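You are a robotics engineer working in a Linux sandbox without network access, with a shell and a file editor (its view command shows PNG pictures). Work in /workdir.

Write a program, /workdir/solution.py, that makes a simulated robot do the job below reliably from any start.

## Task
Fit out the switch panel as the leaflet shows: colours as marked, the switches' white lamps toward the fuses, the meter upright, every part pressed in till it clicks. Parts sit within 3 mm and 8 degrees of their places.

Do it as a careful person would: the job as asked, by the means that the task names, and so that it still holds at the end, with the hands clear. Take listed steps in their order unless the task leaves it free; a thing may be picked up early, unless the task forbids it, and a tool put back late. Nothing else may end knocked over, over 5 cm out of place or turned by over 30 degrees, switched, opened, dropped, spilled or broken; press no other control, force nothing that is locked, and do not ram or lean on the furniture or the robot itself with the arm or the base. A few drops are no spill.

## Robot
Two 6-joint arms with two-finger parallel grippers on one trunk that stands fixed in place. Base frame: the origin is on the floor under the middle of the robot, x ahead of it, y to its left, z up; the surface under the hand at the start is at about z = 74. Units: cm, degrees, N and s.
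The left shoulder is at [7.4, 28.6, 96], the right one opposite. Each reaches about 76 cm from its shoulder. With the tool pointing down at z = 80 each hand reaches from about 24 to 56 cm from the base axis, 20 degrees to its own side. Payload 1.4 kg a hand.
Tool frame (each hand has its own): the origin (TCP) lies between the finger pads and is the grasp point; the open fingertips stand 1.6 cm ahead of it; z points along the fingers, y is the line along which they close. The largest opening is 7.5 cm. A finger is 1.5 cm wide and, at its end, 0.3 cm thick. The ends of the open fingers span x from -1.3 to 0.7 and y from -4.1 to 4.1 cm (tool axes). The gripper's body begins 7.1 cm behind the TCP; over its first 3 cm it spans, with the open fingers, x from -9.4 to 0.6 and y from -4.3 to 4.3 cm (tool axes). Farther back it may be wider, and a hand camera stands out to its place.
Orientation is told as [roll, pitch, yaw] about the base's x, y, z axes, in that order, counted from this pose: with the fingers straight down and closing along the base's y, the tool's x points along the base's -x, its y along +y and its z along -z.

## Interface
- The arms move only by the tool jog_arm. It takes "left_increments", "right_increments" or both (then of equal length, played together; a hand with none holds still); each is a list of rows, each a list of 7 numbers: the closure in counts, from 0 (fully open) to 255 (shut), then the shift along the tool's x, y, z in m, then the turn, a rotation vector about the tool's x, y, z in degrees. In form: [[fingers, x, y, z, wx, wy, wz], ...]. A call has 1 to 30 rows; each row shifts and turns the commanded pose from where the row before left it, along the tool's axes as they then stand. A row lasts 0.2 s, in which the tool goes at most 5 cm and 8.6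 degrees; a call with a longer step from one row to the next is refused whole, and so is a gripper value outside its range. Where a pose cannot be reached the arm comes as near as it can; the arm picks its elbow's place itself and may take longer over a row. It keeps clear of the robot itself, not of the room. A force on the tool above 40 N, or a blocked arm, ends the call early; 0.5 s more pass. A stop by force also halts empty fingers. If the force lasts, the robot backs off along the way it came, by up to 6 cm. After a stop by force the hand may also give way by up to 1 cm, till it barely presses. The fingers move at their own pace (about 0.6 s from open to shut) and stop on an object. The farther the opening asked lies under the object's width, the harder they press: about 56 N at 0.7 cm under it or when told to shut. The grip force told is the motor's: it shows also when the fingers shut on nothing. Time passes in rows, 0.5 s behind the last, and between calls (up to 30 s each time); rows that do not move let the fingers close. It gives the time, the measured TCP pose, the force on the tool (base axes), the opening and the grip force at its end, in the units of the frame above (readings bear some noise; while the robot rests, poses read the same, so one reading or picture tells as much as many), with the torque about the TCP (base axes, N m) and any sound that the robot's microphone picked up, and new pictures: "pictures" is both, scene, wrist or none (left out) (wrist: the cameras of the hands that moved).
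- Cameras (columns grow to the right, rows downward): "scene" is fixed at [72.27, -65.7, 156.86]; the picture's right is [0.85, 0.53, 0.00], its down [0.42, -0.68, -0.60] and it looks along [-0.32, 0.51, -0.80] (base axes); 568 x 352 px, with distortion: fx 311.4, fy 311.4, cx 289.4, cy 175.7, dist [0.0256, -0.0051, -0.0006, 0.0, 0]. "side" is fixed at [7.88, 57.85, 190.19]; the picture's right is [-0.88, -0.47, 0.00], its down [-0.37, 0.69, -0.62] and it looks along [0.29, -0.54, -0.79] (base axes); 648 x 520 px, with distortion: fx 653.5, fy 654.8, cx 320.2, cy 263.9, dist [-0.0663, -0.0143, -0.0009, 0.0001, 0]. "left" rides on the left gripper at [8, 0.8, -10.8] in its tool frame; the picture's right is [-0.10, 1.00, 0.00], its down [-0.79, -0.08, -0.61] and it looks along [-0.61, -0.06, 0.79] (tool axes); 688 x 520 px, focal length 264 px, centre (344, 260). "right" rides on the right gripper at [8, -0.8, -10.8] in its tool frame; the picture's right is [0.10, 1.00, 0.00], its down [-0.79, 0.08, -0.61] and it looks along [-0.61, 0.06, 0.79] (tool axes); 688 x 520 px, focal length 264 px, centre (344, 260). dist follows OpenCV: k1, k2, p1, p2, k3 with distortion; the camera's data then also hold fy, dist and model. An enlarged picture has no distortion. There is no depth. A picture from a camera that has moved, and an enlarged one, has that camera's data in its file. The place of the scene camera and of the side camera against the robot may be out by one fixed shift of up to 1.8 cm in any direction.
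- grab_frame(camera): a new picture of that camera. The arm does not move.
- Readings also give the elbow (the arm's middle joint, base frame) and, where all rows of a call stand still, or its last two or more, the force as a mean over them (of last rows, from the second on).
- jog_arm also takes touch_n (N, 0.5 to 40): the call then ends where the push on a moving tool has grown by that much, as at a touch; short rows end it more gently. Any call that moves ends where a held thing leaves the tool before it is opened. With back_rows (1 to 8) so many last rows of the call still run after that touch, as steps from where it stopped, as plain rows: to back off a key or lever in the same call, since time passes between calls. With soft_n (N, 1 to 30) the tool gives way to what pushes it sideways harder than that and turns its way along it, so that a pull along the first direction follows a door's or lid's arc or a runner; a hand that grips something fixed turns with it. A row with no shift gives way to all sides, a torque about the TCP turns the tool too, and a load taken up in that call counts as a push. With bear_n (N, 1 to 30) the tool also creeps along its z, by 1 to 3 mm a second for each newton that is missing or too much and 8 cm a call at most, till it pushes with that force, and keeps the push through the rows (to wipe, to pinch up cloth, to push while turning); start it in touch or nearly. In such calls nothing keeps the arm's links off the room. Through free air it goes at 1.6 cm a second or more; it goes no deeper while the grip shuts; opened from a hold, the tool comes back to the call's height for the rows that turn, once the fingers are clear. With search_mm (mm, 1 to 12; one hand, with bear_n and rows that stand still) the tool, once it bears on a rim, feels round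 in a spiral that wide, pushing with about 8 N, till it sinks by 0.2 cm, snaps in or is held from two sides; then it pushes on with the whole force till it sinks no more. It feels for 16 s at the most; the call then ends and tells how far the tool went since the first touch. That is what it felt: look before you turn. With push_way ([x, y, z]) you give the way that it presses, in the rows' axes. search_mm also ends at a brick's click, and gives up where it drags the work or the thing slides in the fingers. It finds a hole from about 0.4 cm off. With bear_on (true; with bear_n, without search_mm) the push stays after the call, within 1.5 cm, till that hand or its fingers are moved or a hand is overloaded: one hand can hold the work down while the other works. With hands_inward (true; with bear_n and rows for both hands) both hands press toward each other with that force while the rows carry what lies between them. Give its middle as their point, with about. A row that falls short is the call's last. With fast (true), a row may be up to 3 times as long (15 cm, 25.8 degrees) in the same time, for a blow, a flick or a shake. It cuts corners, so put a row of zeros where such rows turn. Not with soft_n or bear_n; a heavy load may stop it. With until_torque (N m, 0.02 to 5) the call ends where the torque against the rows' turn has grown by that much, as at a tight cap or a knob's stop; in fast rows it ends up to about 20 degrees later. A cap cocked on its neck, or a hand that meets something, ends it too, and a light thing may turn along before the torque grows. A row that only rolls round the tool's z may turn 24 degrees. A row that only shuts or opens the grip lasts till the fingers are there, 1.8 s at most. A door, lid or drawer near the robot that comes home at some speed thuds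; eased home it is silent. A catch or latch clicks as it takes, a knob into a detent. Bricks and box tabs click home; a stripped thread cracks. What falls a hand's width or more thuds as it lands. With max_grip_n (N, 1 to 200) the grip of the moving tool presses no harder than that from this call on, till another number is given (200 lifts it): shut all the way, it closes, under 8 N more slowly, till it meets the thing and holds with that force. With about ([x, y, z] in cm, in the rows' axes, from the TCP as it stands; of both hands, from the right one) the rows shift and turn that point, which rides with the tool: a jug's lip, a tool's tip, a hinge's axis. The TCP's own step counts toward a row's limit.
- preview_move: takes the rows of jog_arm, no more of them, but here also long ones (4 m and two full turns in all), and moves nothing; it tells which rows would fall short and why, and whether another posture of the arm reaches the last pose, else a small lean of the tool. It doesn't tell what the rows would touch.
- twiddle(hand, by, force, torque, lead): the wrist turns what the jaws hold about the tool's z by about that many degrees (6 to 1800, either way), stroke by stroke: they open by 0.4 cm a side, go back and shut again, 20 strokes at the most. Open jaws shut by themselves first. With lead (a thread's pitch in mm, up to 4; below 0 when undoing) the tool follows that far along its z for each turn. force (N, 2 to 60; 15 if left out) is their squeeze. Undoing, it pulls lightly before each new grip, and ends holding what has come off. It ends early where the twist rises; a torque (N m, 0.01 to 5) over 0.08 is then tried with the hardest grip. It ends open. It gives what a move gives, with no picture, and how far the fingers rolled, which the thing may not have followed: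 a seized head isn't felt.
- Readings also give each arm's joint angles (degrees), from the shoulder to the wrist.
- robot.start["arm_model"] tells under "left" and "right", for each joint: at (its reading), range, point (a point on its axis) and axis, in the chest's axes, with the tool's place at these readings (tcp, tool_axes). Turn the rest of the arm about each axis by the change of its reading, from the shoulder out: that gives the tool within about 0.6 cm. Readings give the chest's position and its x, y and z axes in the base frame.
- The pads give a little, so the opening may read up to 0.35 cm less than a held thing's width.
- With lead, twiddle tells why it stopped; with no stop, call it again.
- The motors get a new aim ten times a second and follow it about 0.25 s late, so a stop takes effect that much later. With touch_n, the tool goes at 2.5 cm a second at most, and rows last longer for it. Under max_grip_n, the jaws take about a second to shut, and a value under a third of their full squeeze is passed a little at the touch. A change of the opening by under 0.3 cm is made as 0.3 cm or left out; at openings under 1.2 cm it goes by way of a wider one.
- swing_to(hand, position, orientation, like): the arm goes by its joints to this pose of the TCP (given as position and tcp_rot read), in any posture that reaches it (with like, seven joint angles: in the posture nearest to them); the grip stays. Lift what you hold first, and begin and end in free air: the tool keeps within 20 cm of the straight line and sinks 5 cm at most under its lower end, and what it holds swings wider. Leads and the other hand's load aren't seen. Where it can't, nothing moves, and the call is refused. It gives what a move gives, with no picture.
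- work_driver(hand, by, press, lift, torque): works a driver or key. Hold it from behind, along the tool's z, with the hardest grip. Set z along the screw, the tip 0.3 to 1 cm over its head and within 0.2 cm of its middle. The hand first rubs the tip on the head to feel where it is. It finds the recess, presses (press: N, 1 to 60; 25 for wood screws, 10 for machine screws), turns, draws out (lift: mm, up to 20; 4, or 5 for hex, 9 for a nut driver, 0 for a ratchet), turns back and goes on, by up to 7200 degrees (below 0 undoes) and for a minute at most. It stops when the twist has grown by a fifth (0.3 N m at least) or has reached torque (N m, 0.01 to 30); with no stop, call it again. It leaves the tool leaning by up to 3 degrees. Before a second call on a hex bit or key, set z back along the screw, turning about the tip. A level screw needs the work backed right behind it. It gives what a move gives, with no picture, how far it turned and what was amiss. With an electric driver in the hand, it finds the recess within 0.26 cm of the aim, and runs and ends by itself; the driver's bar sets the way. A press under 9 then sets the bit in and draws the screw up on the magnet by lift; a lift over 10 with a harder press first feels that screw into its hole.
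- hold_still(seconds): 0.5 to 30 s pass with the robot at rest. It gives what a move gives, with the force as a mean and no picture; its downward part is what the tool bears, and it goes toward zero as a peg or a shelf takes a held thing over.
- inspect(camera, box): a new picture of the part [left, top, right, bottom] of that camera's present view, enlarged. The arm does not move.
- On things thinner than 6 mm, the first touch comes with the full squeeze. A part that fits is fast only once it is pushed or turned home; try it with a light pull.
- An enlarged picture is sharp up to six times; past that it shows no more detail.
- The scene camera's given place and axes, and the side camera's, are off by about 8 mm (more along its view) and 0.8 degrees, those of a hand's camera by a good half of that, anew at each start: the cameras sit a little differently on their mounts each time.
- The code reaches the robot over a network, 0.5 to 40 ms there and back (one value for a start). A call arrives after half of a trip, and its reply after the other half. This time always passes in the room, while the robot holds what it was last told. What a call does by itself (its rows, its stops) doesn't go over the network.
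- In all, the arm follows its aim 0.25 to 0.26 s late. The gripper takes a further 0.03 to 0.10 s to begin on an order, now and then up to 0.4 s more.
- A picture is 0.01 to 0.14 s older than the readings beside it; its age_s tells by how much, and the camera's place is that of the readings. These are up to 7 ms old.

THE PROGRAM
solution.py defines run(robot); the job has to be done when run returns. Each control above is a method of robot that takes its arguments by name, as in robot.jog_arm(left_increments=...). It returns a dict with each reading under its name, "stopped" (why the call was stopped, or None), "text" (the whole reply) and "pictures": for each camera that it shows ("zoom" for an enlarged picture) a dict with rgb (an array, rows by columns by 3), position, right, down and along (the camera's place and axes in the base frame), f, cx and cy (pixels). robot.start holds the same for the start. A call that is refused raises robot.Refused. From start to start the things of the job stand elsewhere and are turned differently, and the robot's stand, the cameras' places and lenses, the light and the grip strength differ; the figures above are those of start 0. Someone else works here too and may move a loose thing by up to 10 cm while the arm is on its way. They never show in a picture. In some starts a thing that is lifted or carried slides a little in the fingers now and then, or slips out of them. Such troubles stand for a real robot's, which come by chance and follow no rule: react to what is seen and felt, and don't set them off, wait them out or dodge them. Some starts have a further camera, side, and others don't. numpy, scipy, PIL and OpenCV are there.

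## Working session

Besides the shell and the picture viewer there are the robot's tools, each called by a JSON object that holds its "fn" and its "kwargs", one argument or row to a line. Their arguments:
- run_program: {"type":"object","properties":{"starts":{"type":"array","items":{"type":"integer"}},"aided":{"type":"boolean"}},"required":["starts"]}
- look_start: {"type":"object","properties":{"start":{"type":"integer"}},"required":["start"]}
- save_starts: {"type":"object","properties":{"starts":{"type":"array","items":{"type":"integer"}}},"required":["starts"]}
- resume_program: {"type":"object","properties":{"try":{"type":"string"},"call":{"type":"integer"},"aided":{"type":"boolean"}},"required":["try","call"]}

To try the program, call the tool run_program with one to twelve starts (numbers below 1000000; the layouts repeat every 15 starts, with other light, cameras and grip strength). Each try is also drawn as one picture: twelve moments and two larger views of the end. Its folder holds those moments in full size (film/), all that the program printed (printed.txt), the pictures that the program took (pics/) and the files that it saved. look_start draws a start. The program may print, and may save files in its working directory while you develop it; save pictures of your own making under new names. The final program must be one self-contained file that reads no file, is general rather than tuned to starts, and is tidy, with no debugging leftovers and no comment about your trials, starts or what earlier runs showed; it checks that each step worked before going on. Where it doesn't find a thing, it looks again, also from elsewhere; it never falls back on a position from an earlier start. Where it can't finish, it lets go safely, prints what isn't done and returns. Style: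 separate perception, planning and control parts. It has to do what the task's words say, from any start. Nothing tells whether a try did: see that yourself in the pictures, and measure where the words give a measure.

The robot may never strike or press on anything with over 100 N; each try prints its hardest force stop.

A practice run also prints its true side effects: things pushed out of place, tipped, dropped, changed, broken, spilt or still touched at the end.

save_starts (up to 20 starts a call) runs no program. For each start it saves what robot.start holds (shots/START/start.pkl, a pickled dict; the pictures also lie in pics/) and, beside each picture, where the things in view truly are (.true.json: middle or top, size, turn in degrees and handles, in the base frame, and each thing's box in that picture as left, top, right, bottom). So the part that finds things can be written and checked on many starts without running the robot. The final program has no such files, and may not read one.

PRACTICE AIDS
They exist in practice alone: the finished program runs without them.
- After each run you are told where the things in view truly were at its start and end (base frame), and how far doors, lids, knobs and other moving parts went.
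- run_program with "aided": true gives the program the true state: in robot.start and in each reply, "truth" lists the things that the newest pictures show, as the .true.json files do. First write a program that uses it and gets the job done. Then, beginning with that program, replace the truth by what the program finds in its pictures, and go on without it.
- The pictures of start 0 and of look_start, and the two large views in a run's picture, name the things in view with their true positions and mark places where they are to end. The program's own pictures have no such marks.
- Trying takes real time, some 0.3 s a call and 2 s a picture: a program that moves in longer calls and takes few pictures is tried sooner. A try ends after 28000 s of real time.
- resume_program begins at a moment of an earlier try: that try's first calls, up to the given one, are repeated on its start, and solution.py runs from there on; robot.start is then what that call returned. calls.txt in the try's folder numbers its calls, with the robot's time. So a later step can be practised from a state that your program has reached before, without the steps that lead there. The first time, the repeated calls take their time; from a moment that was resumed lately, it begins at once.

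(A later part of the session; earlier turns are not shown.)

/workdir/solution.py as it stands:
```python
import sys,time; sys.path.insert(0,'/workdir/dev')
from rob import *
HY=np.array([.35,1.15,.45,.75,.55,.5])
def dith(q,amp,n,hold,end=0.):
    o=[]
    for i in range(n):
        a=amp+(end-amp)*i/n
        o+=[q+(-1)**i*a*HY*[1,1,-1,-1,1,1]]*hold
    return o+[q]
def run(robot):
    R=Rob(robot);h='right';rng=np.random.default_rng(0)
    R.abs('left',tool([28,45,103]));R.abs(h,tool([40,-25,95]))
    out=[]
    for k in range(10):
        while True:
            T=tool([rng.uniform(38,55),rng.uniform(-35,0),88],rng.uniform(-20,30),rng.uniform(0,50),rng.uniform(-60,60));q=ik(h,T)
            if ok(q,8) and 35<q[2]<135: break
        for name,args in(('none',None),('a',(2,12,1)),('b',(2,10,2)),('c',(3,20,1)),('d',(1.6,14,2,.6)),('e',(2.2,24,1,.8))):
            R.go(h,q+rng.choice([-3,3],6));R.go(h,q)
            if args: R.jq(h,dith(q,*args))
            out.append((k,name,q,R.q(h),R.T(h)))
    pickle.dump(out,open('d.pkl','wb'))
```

```bash
cd /workdir && ls -la . src dev runs && cat src/*.py && cat build.py
```

```text
.:
total 56
drwxr-xr-x  9 agent agent 4096 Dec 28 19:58 .
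drwxr-xr-x 22 root  root  4096 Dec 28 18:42 ..
-rw-r--r--  1 agent agent  363 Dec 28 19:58 build.py
drwxr-xr-x  3 agent agent 4096 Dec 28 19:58 dev
-rw-r--r--  1 agent agent  748 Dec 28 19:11 mont.py
drwxr-xr-x  2 agent agent 4096 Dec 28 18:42 pics
drwxr-xr-x 14 agent agent 4096 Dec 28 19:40 runs
drwxr-xr-x 17 agent agent 4096 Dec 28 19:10 shots
-rw-r--r--  1 agent agent  943 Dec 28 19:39 solution.py
drwxr-xr-x  2 agent agent 4096 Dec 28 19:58 src
drwxr-xr-x  3 agent agent 4096 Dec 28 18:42 start0
-rw-r--r--  1 agent agent  669 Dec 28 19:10 tab.py
drwxr-xr-x  2 agent agent 4096 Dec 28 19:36 v

dev:
total 184
drwxr-xr-x 3 agent agent  4096 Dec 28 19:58 .
drwxr-xr-x 9 agent agent  4096 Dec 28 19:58 ..
-rw-r--r-- 1 agent agent   278 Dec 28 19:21 C7.pkl
drwxr-xr-x 2 agent agent  4096 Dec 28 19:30 __pycache__
-rw-r--r-- 1 agent agent 92509 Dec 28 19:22 cal0.pkl
-rw-r--r-- 1 agent agent   348 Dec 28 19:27 calx0.pkl
-rw-r--r-- 1 agent agent   559 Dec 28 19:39 d1.py
-rw-r--r-- 1 agent agent  1721 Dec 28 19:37 g1.py
-rw-r--r-- 1 agent agent  1088 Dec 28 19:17 k0.py
-rw-r--r-- 1 agent agent  2493 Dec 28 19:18 kin.py
-rw-r--r-- 1 agent agent  1886 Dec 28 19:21 p1.py
-rw-r--r-- 1 agent agent  5293 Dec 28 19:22 p2.py
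-rw-r--r-- 1 agent agent  1712 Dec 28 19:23 p3.py
-rw-r--r-- 1 agent agent   933 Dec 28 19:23 p4.py
-rw-r--r-- 1 agent agent   862 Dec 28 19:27 p5.py
-rw-r--r-- 1 agent agent  1596 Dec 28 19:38 p6.py
-rw-r--r-- 1 agent agent  1122 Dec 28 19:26 plot.py
-rw-r--r-- 1 agent agent  3788 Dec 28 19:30 rob.py
-rw-r--r-- 1 agent agent   790 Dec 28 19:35 show8.py
-rw-r--r-- 1 agent agent  8926 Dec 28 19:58 sol.py
-rw-r--r-- 1 agent agent  1836 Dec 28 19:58 t1.py

runs:
total 56
drwxr-xr-x 14 agent agent 4096 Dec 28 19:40 .
drwxr-xr-x  9 agent agent 4096 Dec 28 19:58 ..
drwxr-xr-x  3 agent agent 4096 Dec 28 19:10 002_start1
drwxr-xr-x  4 agent agent 4096 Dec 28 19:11 003_start0
drwxr-xr-x  4 agent agent 4096 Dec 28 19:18 004_start0
drwxr-xr-x  4 agent agent 4096 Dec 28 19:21 005_start0
drwxr-xr-x  4 agent agent 4096 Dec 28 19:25 006_start0
drwxr-xr-x  4 agent agent 4096 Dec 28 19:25 006_start2
drwxr-xr-x  4 agent agent 4096 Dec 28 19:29 007_start0
drwxr-xr-x  4 agent agent 4096 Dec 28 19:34 008_start0
drwxr-xr-x  4 agent agent 4096 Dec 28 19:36 009_start0
drwxr-xr-x  4 agent agent 4096 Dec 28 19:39 010_start3
drwxr-xr-x  4 agent agent 4096 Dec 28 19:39 010_start7
drwxr-xr-x  4 agent agent 4096 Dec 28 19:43 011_start3

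src:
total 20
drwxr-xr-x 2 agent agent 4096 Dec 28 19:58 .
drwxr-xr-x 9 agent agent 4096 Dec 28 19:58 ..
-rw-r--r-- 1 agent agent 3299 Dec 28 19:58 a_geometry.py
-rw-r--r-- 1 agent agent 5625 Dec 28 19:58 b_kinematics.py
"""Fits out the switch panel: fuses, fuse cover, switches, volt meter, power outlet, master key.

Units are cm, degrees and N. Poses are 4x4 matrices; most helpers also take stacks of them.
The file has these parts: geometry, the arms' kinematics, models of the things, perception,
planning, control, and the job itself.
"""
import itertools

import cv2
import numpy as np
from scipy.ndimage import gaussian_filter1d
from scipy.optimize import least_squares
from scipy.spatial import ConvexHull
from scipy.spatial.transform import Rotation

# =============================================================================================
# Geometry
# =============================================================================================

EX, EY, EZ = np.eye(3)


def unit(v):
    v = np.asarray(v, float)
    return v / np.maximum(np.linalg.norm(v, axis=-1, keepdims=True), 1e-12)


def rot(vector):
    """Rotation matrices of rotation vectors in degrees."""
    v = np.radians(np.asarray(vector, float))
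    angle = np.linalg.norm(v, axis=-1)[..., None, None]
    k = np.cross(np.eye(3), unit(v)[..., None, :])
    return np.eye(3) + np.sin(angle) * k + (1 - np.cos(angle)) * (k @ k)


def rotvec(matrix):
    return np.degrees(Rotation.from_matrix(matrix).as_rotvec())


def pose(rotation=np.eye(3), position=(0, 0, 0)):
    rotation, position = np.asarray(rotation, float), np.asarray(position, float)
    out = np.zeros(np.broadcast_shapes(rotation.shape[:-2], position.shape[:-1]) + (4, 4))
    out[..., :3, :3], out[..., :3, 3], out[..., 3, 3] = rotation, position, 1
    return out


def shift(position):
    return pose(position=position)


def turn(axis, angle):
    return pose(rot(np.asarray(angle, float)[..., None] * axis))


def inv(T):
    back = np.swapaxes(T[..., :3, :3], -1, -2)
    return pose(back, -(back @ T[..., :3, 3:])[..., 0])


def apply(T, points):
    """Points (n, 3), or one point, carried by the pose or by each pose of a stack."""
    points = np.asarray(points, float)
    if points.ndim == 1:
        return T[..., :3, :3] @ points + T[..., :3, 3]
    return points @ np.swapaxes(T[..., :3, :3], -1, -2) + T[..., None, :3, 3]


def nudge(twist):
    """Pose of a rotation vector and a shift, six numbers in all."""
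    twist = np.asarray(twist, float)
    return pose(rot(twist[..., :3]), twist[..., 3:])


def twist_of(T):
    return np.concatenate([rotvec(T[..., :3, :3]), T[..., :3, 3]], axis=-1)


def about(point, T):
    """The motion T, carried out about a point."""
    return shift(point) @ T @ shift(-np.asarray(point, float))


def angle_between(a, b):
    return np.degrees(np.arccos(np.clip(np.sum(unit(a) * unit(b), axis=-1), -1, 1)))


def align(a, b):
    """Smallest rotation that takes direction a to direction b."""
    axis = np.cross(a, b)
    if np.linalg.norm(axis) < 1e-9 and np.ndim(axis) == 1:
        axis = np.cross(a, EX if abs(unit(a)[0]) < 0.9 else EY)
    return rot(unit(axis) * angle_between(a, b)[..., None])


def heading(v):
    return np.degrees(np.arctan2(v[..., 1], v[..., 0]))


def ramp(value, low, high):
    """0 at low, 1 at high, and constant beyond them."""
    return np.clip((value - low) / (high - low), 0, 1)


def corners(low, high):
    return np.array(list(itertools.product(*zip(low, high))), float)
# =============================================================================================
# Kinematics
# =============================================================================================

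HANDS = ("left", "right")
SIDE = {"left": 1.0, "right": -1.0}
TOOL_DOWN = np.diag([-1.0, 1.0, -1.0])

# Six joints a side, both sides counted alike: azimuth, shoulder, elbow, wrist pitch, yaw, roll.
JOINT_AXES = np.array([EZ, EY, EY, EY, -EZ, EX])
JOINT_ORIGINS = np.array([[0, 0, 0], [2, 0, 0], [0, 0, 26.4], [24.5, 0, 6], [7.4, 0, 0], [0, 0, 0]])
JOINT_ZERO = np.array([0, 0, 90, 0, 0, 0.0])
JOINT_LOW = np.array([-148, -88, 2, -88, -88, -118.0])
JOINT_HIGH = np.array([148, 118, 175, 88, 88, 118.0])
STRAIGHT_ELBOW = np.degrees(np.arctan2(6, 24.5))
FLANGE = pose(rot([0, 90, 0]), [16.63, 0, -4.4])
LINK_MASSES = ((1, [0, 0, 13], 1.47), (2, [12, 0, 5.4], 0.98), (3, [6, 0, 2.5], 0.47),
               (4, [3.5, 0, 0], 0.4), (5, [7.6, 0, -0.9], 0.75))
GIVE = np.array([0, 0.03, 0.03, 0.45, 0.45, 0.45])        # degrees a N m, behind the encoders


def links(q):
    """Frames of the six links and of the tool, from the arm's foot."""
    q = np.asarray(q, float) - JOINT_ZERO
    frames, T = [], np.eye(4)
    for j in range(6):
        T = T @ pose(rot(q[..., j, None] * JOINT_AXES[j]), JOINT_ORIGINS[j])
        frames.append(T)
    return frames + [T @ FLANGE]


def solve_joints(T):
    """Joint angles, elbow up, for tool poses from the arm's foot; NaN where out of reach."""
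    wrist = T @ inv(FLANGE)
    centre = wrist[..., :3, 3]
    azimuth = heading(centre)
    R = rot(-azimuth[..., None] * EZ) @ wrist[..., :3, :3]
    yaw = np.arcsin(np.clip(-R[..., 1, 0], -1, 1))
    pitch = np.arctan2(-R[..., 2, 0], R[..., 0, 0])
    roll = np.arctan2(-R[..., 1, 2], R[..., 1, 1])
    out = np.hypot(centre[..., 0], centre[..., 1]) - 2 - 7.4 * np.cos(pitch)
    up = centre[..., 2] + 7.4 * np.sin(pitch)
    upper, fore = 26.4, np.hypot(24.5, 6)
    cosine = (out ** 2 + up ** 2 - upper ** 2 - fore ** 2) / (2 * upper * fore)
    bend = np.arccos(np.where(np.abs(cosine) <= 1, cosine, np.nan))
    shoulder = np.degrees(np.arctan2(out, up)
                          - np.arctan2(fore * np.sin(bend), upper + fore * np.cos(bend)))
    elbow = np.degrees(bend) + STRAIGHT_ELBOW
    return np.stack([azimuth, shoulder, elbow, np.degrees(pitch) - shoulder - elbow + 90,
                     np.degrees(yaw), np.degrees(roll)], axis=-1)


def jacobian(frames, point):
    """Turn and shift (rad, cm) of a point that rides on the tool, for a radian of each joint."""
    axes = np.stack([frames[j][..., :3, :3] @ JOINT_AXES[j] for j in range(6)], axis=-2)
    arms = np.stack([point - frames[j][..., :3, 3] for j in range(6)], axis=-2)
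    return np.swapaxes(np.concatenate([axes, np.cross(axes, arms)], axis=-1), -1, -2)


def gravity_torque(q):
    frames = links(q)
    torque = np.zeros(np.shape(q))
    for link, centre, mass in LINK_MASSES:
        lift = jacobian(frames, apply(frames[link], centre))[..., 5, :link + 1]
        torque[..., :link + 1] -= 0.0981 * mass * lift
    return torque


def joint_margin(q):
    """Degrees left to the nearest joint limit, a straight elbow being one; -1 if unreachable."""
    room = np.minimum(q - JOINT_LOW, JOINT_HIGH - q).min(axis=-1)
    return np.nan_to_num(np.minimum(room, q[..., 2] - STRAIGHT_ELBOW), nan=-1)


def reading_pose(reply, hand):
    rotation = Rotation.from_euler("xyz", reply[hand + "_tcp_rot"], degrees=True).as_matrix()
    return pose(rotation @ TOOL_DOWN, reply[hand + "_position"])


def camera_pose(picture):
    axes = np.array([picture["right"], picture["down"], picture["along"]], float).T
    return pose(Rotation.from_matrix(axes).as_matrix(), picture["position"])


class Chain:
    """One arm: where its readings say it is, and where it truly is once calibrated."""

    # Spread of the unknowns: the foot's pose, the joints' zeros, the camera's pose on the hand.
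    SPREAD = np.array([1.0] * 6 + [0.5, 1, 1, 3, 2, 1.5] + [0.5] * 3 + [0.4] * 3)

    def __init__(self, start, hand):
        self.hand = hand
        points = np.array(start["arm_model"][hand]["point"])
        chest = np.round(start["chest position"], 1)
        self.foot = shift(chest + [points[0, 0], points[0, 1], points[1, 2]])
        self.given_mount = inv(reading_pose(start, hand)) @ camera_pose(start["pictures"][hand])
        self.set_errors(np.zeros(18))

    def set_errors(self, errors):
        self.errors = errors
        self.base = self.foot @ nudge(errors[:6])
        self.zeros = errors[6:12]
        self.mount = self.given_mount @ nudge(errors[12:])

    def read_joints(self, reply):
        """The joint readings, refined by the tool's position, which is told more finely."""
        q = np.array(reply[self.hand + "_joint angles"], float)[[0, 1, 3, 4, 5, 6]]
        q[4] -= 90
        if self.hand == "left":
            q *= [-1, 1, 1, 1, -1, -1]
        frames = links(q)
        J = np.radians(jacobian(frames, frames[-1][:3, 3])[3:])
        miss = np.array(reply[self.hand + "_position"]) - apply(self.foot, frames[-1][:3, 3])
        return q + J.T @ np.linalg.solve(J @ J.T + 0.1 * np.eye(3), miss)

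    def nominal(self, q):
        """The tool's pose as the robot itself reckons it."""
        return self.foot @ links(q)[-1]

    def frames(self, q):
        return [self.base @ T for T in links(q + self.zeros + GIVE * gravity_torque(q))]

    def tool(self, q):
        return self.frames(q)[-1]

    def joints_for(self, T):
        q = solve_joints(inv(self.base) @ T) - self.zeros
        return q - GIVE * gravity_torque(q)
import glob,sys
parts=[open(f).read().strip('\n') for f in sorted(glob.glob('/workdir/src/*.py'))]
text='\n\n\n'.join(parts)+'\n'
open('/workdir/dev/sol.py','w').write(text)
if len(sys.argv)>1:
    extra=''.join('\n\n'+open(f).read() for f in sys.argv[1:] if f!='final')
    open('/workdir/solution.py','w').write(text+extra)
print(len(text.split('\n')),'lines')
```

```bash
cd /workdir && cat dev/rob.py dev/p2.py && cat tab.py && cat solution.py
```

```text
import numpy as np,pickle
from kin import *
np.set_printoptions(precision=2,suppress=True,linewidth=160)
class Rob:
    def __init__(s,robot):
        s.r=robot;s.last=robot.start;s.log=[];s.grip={'left':0,'right':0}
    def T(s,h): return pose(rpy2R(s.last[h+'_tcp_rot']),s.last[h+'_position'])
    def q(s,h): return canon(h,s.last[h+'_joint angles'])
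    def call(s,name,tag=None,**k):
        r=getattr(s.r,name)(**k)
        if 'left_position' in r or 'right_position' in r: s.last={**s.last,**r}
        s.log.append(dict(name=name,tag=tag,args=k,reply=r,state={k:v for k,v in s.last.items() if k!='pictures'}))
        return r
    def save(s): pickle.dump(s.log,open('log.pkl','wb'))
    def rows(s,h,Ts,T0):
        o=[]
        for T in Ts:
            D=inv(T0)@T;o.append([s.grip[h],*(D[:3,3]/100),*rotvec(D[:3,:3])]);T0=T
        return [[float(x) for x in r] for r in o]
    def jog(s,h,rows,**k):
        return s.call('jog_arm',**{h+'_increments':rows},**k)
    def goto(s,h,T,step=3,**k):
        q1=ik(h,T);assert ok(q1),(q1,T)
        q0=s.q(h);T0=s.T(h)
        n=1
        while True:
            Ts=[fk(h,q0+(q1-q0)*i/n) for i in range(1,n+1)]
            rows=s.rows(h,Ts,T0);A=np.array(rows)
            if np.linalg.norm(A[:,1:4],axis=1).max()<step/100 and np.linalg.norm(A[:,4:],axis=1).max()<8: break
            n+=1
        for i in range(0,n,30): r=s.jog(h,rows[i:i+30],**k)
        e=inv(T)@s.T(h)
        print(h,'goto',T[:3,3],'err',s.T(h)[:3,3]-T[:3,3],rotvec(e[:3,:3]),'dq',s.q(h)-q1,'F',r[h+'_ft_force'],r['stopped'])
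        return r
def project(p,X):
    T=inv(camT(p));Y=np.asarray(X,float)@T[:3,:3].T+T[:3,3]
    return Y[...,:2]/Y[...,2:]*p['f']+[p['cx'],p['cy']]
CAM={'right':pose(np.array([[0.098,0.995,0],[-0.787,0.077,-0.612],[-0.609,0.06,0.791]]).T,[7.97,-0.76,-10.82]),
     'left':pose(np.array([[-0.098,0.995,0],[-0.787,-0.077,-0.612],[-0.609,-0.06,0.791]]).T,[7.97,0.76,-10.82])}
for _c in CAM.values(): _c[:3,:3]=Ro.from_matrix(_c[:3,:3]).as_matrix()
def proj_hand(h,T,X):
    C=inv(T@CAM[h]);Y=np.asarray(X,float)@C[:3,:3].T+C[:3,3]
    return Y[...,:2]/np.maximum(Y[...,2:],1e-3)*263.9+[344,260]
def boxof(uv,m=10):
    b=np.r_[uv.min(0)-m,uv.max(0)+m];return [int(x) for x in np.clip(b,0,[687,519,687,519])]
def corners(c,s): return np.array(c)+np.array([[a,b,d] for a in(-.5,.5) for b in(-.5,.5) for d in(-.5,.5)])*s
def lowest(T):
    P=np.array([[-9.5,4.5,-7],[-9.5,-4.5,-7],[10,3,-10],[10,-3,-10],[0,4.2,1.7],[0,-4.2,1.7],[-4,6,-7],[-4,-6,-7]])
    return (P@T[:3,:3].T+T[:3,3])[:,2].min()
def _sw(s,h,T,**k):
    r=s.call('swing_to',hand=h,position=[float(x) for x in T[:3,3]],orientation=[float(x) for x in R2rpy(T[:3,:3])],**k)
    return r
Rob.swing=_sw
def _jq(s,h,qs,**k):
    if not hasattr(s,'cmd'): s.cmd={}
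    Ts=[fk(h,q) for q in qs]
    rows=s.rows(h,Ts,s.cmd[h])
    for i in range(0,len(rows),30): r=s.jog(h,rows[i:i+30],**k)
    s.cmd[h]=Ts[-1];return r
def _abs(s,h,T):
    if not hasattr(s,'cmd'): s.cmd={}
    r=s.swing(h,T);s.cmd[h]=T;return r
def _go(s,h,q1,step=3,**k):
    q0=ik(h,s.cmd[h]);n=1
    while True:
        qs=[q0+(q1-q0)*i/n for i in range(1,n+1)]
        A=np.array(s.rows(h,[fk(h,q) for q in qs],s.cmd[h]))
        if np.linalg.norm(A[:,1:4],axis=1).max()<step/100 and np.linalg.norm(A[:,4:],axis=1).max()<8: break
        n+=1
    r=s.jq(h,qs,**k)
    d=s.q(h)-q1
    extra=[l for l in r['text'].split('\n') if not l.startswith(('left_','right_','chest','time',h+' joints allow'))]
    if np.abs(d).max()>2.5 or extra:
        print('OFF',h,q0.round(0),q1.round(0),d,r['stopped'],extra)
        try: s.abs(h,fk(h,q1))
        except s.r.Refused as e:
            print('refused',e);s.abs(h,s.T(h))
    return r
Rob.jq=_jq;Rob.abs=_abs;Rob.go=_go
def _qq(s,h): return ik(h,s.T(h))
Rob.qq=_qq
import sys; sys.path.insert(0,'/workdir/dev')
from rob import *
import cv2
from scipy.optimize import least_squares
from scipy.ndimage import map_coordinates,gaussian_filter1d
TP=pose(rot([0,0,-90]),[48.5,-10,78])
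K=lambda p:np.array([[p['f'],0,p['cx']-.5],[0,p['f'],p['cy']-.5],[0,0,1]])
def pr(p,C,X):
    Y=X@C[:3,:3].T+C[:3,3];return Y[:,:2]/Y[:,2:]*p['f']+[p['cx']-.5,p['cy']-.5]
P0=dict(sx=-10.4,pitch=4.,sy=-2.,sw=2.06,sl=3.6,by=-4.6,bw=2.4,bh=.4,qx=-11.3,qy=1.9,qw=.8,kx=5.8,ky=-2.,kw=1.25,kh=.85,ox=10.5,oy=-2.,od=2.8,mx=8.75,my=3.45,mw=4.35,mh=2.4,
   fx=-10.4,fy=4.,fw=2.,fh=.6,fz=.75,bx=-10.4,H=4.,dz=0.,W=27.,L=13.6)
def rect(x,y,w,h,z,n=6):
    o=[];t=(np.arange(n)+1)/(n+1)-.5
    for s in(-1,1):
        o+=[[x+a*w,y+s*h/2,z,0,s,0] for a in t]+[[x+s*w/2,y+a*h,z,s,0,0] for a in t]
    return o
def model(P):
    P=type('o',(),P);o=[];sg=[]
    def add(l,s): o.extend(l);sg.extend([s]*len(l))
    for i in range(4):
        add(rect(P.sx+i*P.pitch,P.sy,P.sw,P.sl,0),1)
        add(rect(P.bx+i*P.pitch,P.by,P.bw,P.bh,P.dz,4),-1)
        add(rect(P.qx+i*P.pitch,P.qy,P.qw,P.qw,P.dz,3),-1)
        add(rect(P.fx+i*P.pitch,P.fy,P.fw,P.fh,P.fz,3),2)
    add(rect(P.kx,P.ky,P.kw,P.kh,0),1);add(rect(P.mx,P.my,P.mw,P.mh,0,10),1)
    add([[P.ox+P.od/2*np.cos(a),P.oy+P.od/2*np.sin(a),0,np.cos(a),np.sin(a),0] for a in np.arange(0,6.28,.2)],1)
    return np.array(o,float),np.array(sg)
def outline(P,c):
    o=[]
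    for ax,half,other in((0,P['W']/2,P['L']/2),(1,P['L']/2,P['W']/2)):
        for s in(-1,1):
            for t in np.linspace(-.8,.8,10):
                x=np.zeros(6);x[ax]=s*half;x[1-ax]=t*other;x[3+ax]=s
                x[2]=-P['H'] if s*c[ax]>half else 0
                o.append(x)
    return np.array(o)
def full(P,c):
    M,sg=model(P);O=outline(P,c);return np.r_[M,O],np.r_[sg,[3]*len(O)]
def search(p,C,M,sg,R):
    g=cv2.GaussianBlur(p['rgb'].max(2).astype(np.float32),(0,0),.7)
    u=pr(p,C,M[:,:3]);t=pr(p,C,M[:,:3]+.01*np.cross(M[:,3:],[0,0,1]))-u
    n=t[:,::-1]*[1,-1];n/=np.linalg.norm(n,axis=1,keepdims=True)
    n*=np.sign(((pr(p,C,M[:,:3]+.01*M[:,3:])-u)*n).sum(1))[:,None]
    s=np.arange(-R,R+.01,.5);xy=u[:,None]+s[None,:,None]*n[:,None]
    v=map_coordinates(g,[xy[...,1],xy[...,0]],order=1,mode='nearest')
    d=gaussian_filter1d(v,1.2,axis=1,order=1)*np.sign(sg)[:,None]
    k=np.clip(d.argmax(1),1,len(s)-2);i=np.arange(len(u))
    a,b,c=d[i,k-1],d[i,k],d[i,k+1]
    off=s[k]+.25*(a-c)/np.minimum(a-2*b+c,-1e-6)
    good=(b>np.where(sg==2,1.5,3))&(b>=a)&(b>=c)&(u>3).all(1)&(u<[684,516]).all(1)
    return u+off[:,None]*n,n,good
def upd(C,x): return C@pose(rot(x[:3]),x[3:])
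def init(p):
    hsv=cv2.cvtColor(p['rgb'],cv2.COLOR_RGB2HSV);C=inv(camT(p))@TP
    X=np.array([[-10.4+4*i,-4.6,0] for i in range(4)]+[[-11.3+4*i,1.9,0] for i in range(4)])
    hs=[24,110,65,1,13,1,110,24];u=pr(p,C,X);cand=[]
    for h in hs:
        m=(np.abs((hsv[...,0].astype(int)-h+90)%180-90)<(12 if h>40 else 5))&(hsv[...,1]>(90 if h>40 else 165))&(hsv[...,2]>90)
        n,lab,st,ce=cv2.connectedComponentsWithStats(m.astype(np.uint8));cand.append(ce[1:][st[1:,4]>12])
    best=None
    for i in range(8):
        for c in cand[i]:
            sh=c-u[i];d=[np.linalg.norm(cand[j]-u[j]-sh,axis=1).min() if len(cand[j]) else 99 for j in range(8)]
            sc=np.minimum(d,25).sum()
            if best is None or sc<best[0]: best=(sc,sh,np.array(d))
    j=[j for j in range(8) if best[2][j]<25]
    m=np.array([cand[k][np.linalg.norm(cand[k]-u[k]-best[1],axis=1).argmin()] for k in j])
    x=least_squares(lambda x:np.r_[(pr(p,upd(C,x),X[j])-m).ravel(),x*.3],np.zeros(6),loss='soft_l1').x
    return upd(C,x)
def fit(p,C,P):
    for R in(8,5,3,3):
        c=inv(C)[:3,3];M,sg=full(P,c);e,n,g=search(p,C,M,sg,R);g&=sg!=2
        f=lambda x:((pr(p,upd(C,x),M[g,:3])-e[g])*n[g]).sum(1)
        r=least_squares(f,np.zeros(6),loss='cauchy',f_scale=R/6);C=upd(C,r.x)
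    return C,np.median(np.abs(r.fun)),g.mean()
if __name__=='__main__':
    log=pickle.load(open('/workdir/runs/005_start0/log.pkl','rb'))
    Z=[l for l in log if l['name']=='inspect'];ps=[l['reply']['pictures']['zoom'] for l in Z]
    P=dict(P0);Cs=[init(p) for p in ps]
    keys=[k for k in P if k not in('W','sx','sy')]
    for it in range(3):
        out=[fit(p,C,P) for p,C in zip(ps,Cs)];Cs=[o[0] for o in out];print(np.array([o[1] for o in out]))
        A=np.zeros((len(keys),)*2);b=np.zeros(len(keys))
        for p,(C,err,_) in zip(ps,out):
            if err>.5: continue
            c=inv(C)[:3,3];M,sg=full(P,c);e,n,g=search(p,C,M,sg,3)
            f=lambda C,M:((pr(p,C,M[g,:3])-e[g])*n[g]).sum(1)
            r=f(C,M);w=1/(1+(r/.5)**2)
            Jc=np.array([(f(upd(C,1e-4*v),M)-r)/1e-4 for v in np.eye(6)]).T
            Jp=np.array([(f(C,full({**P,k:P[k]+1e-4},c)[0])-r)/1e-4 for k in keys]).T
            Jp=Jp-Jc@np.linalg.solve(Jc.T@(w[:,None]*Jc),Jc.T@(w[:,None]*Jp))
            A+=Jp.T@(w[:,None]*Jp);b+=Jp.T@(w*r)
        d=-np.linalg.solve(A,b)
        for k,x in zip(keys,d): P[k]+=x
        print({k:round(float(v),3) for k,v in P.items()})
    out=[fit(p,C,P) for p,C in zip(ps,Cs)]
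    pickle.dump((P,[(l['tag'][0],l['tag'][1],{k:v for k,v in l['state'].items() if k!='truth'},camT(p),TP@inv(o[0]),o[1]) for l,p,o in zip(Z,ps,out)]),open('/workdir/dev/cal0.pkl','wb'))
import json,glob,pickle,sys
import numpy as np
T={}
for s in range(15):
    d={}
    for f in glob.glob(f'shots/{s}/pics/*.true.json'):
        for t in json.load(open(f))['things']:
            d[t['name']]=t
    T[s]=d
names=sorted({n for d in T.values() for n in d})
for n in names:
    print(n)
    for s in range(15):
        t=T[s].get(n)
        if t: print('  ',s,{k:v for k,v in t.items() if k not in('name','box')})
for s in range(15):
    st=pickle.load(open(f'shots/{s}/start.pkl','rb'))
    print(s,st['left_position'],st['right_position'],st['chest position'],[(c,p['rgb'].shape,p['position'].round(0).tolist(),p['f']) for c,p in st['pictures'].items()])
import sys,time; sys.path.insert(0,'/workdir/dev')
from rob import *
HY=np.array([.35,1.15,.45,.75,.55,.5])
def dith(q,amp,n,hold,end=0.):
    o=[]
    for i in range(n):
        a=amp+(end-amp)*i/n
        o+=[q+(-1)**i*a*HY*[1,1,-1,-1,1,1]]*hold
    return o+[q]
def run(robot):
    R=Rob(robot);h='right';rng=np.random.default_rng(0)
    R.abs('left',tool([28,45,103]));R.abs(h,tool([40,-25,95]))
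    out=[]
    for k in range(10):
        while True:
            T=tool([rng.uniform(38,55),rng.uniform(-35,0),88],rng.uniform(-20,30),rng.uniform(0,50),rng.uniform(-60,60));q=ik(h,T)
            if ok(q,8) and 35<q[2]<135: break
        for name,args in(('none',None),('a',(2,12,1)),('b',(2,10,2)),('c',(3,20,1)),('d',(1.6,14,2,.6)),('e',(2.2,24,1,.8))):
            R.go(h,q+rng.choice([-3,3],6));R.go(h,q)
            if args: R.jq(h,dith(q,*args))
            out.append((k,name,q,R.q(h),R.T(h)))
    pickle.dump(out,open('d.pkl','wb'))
```

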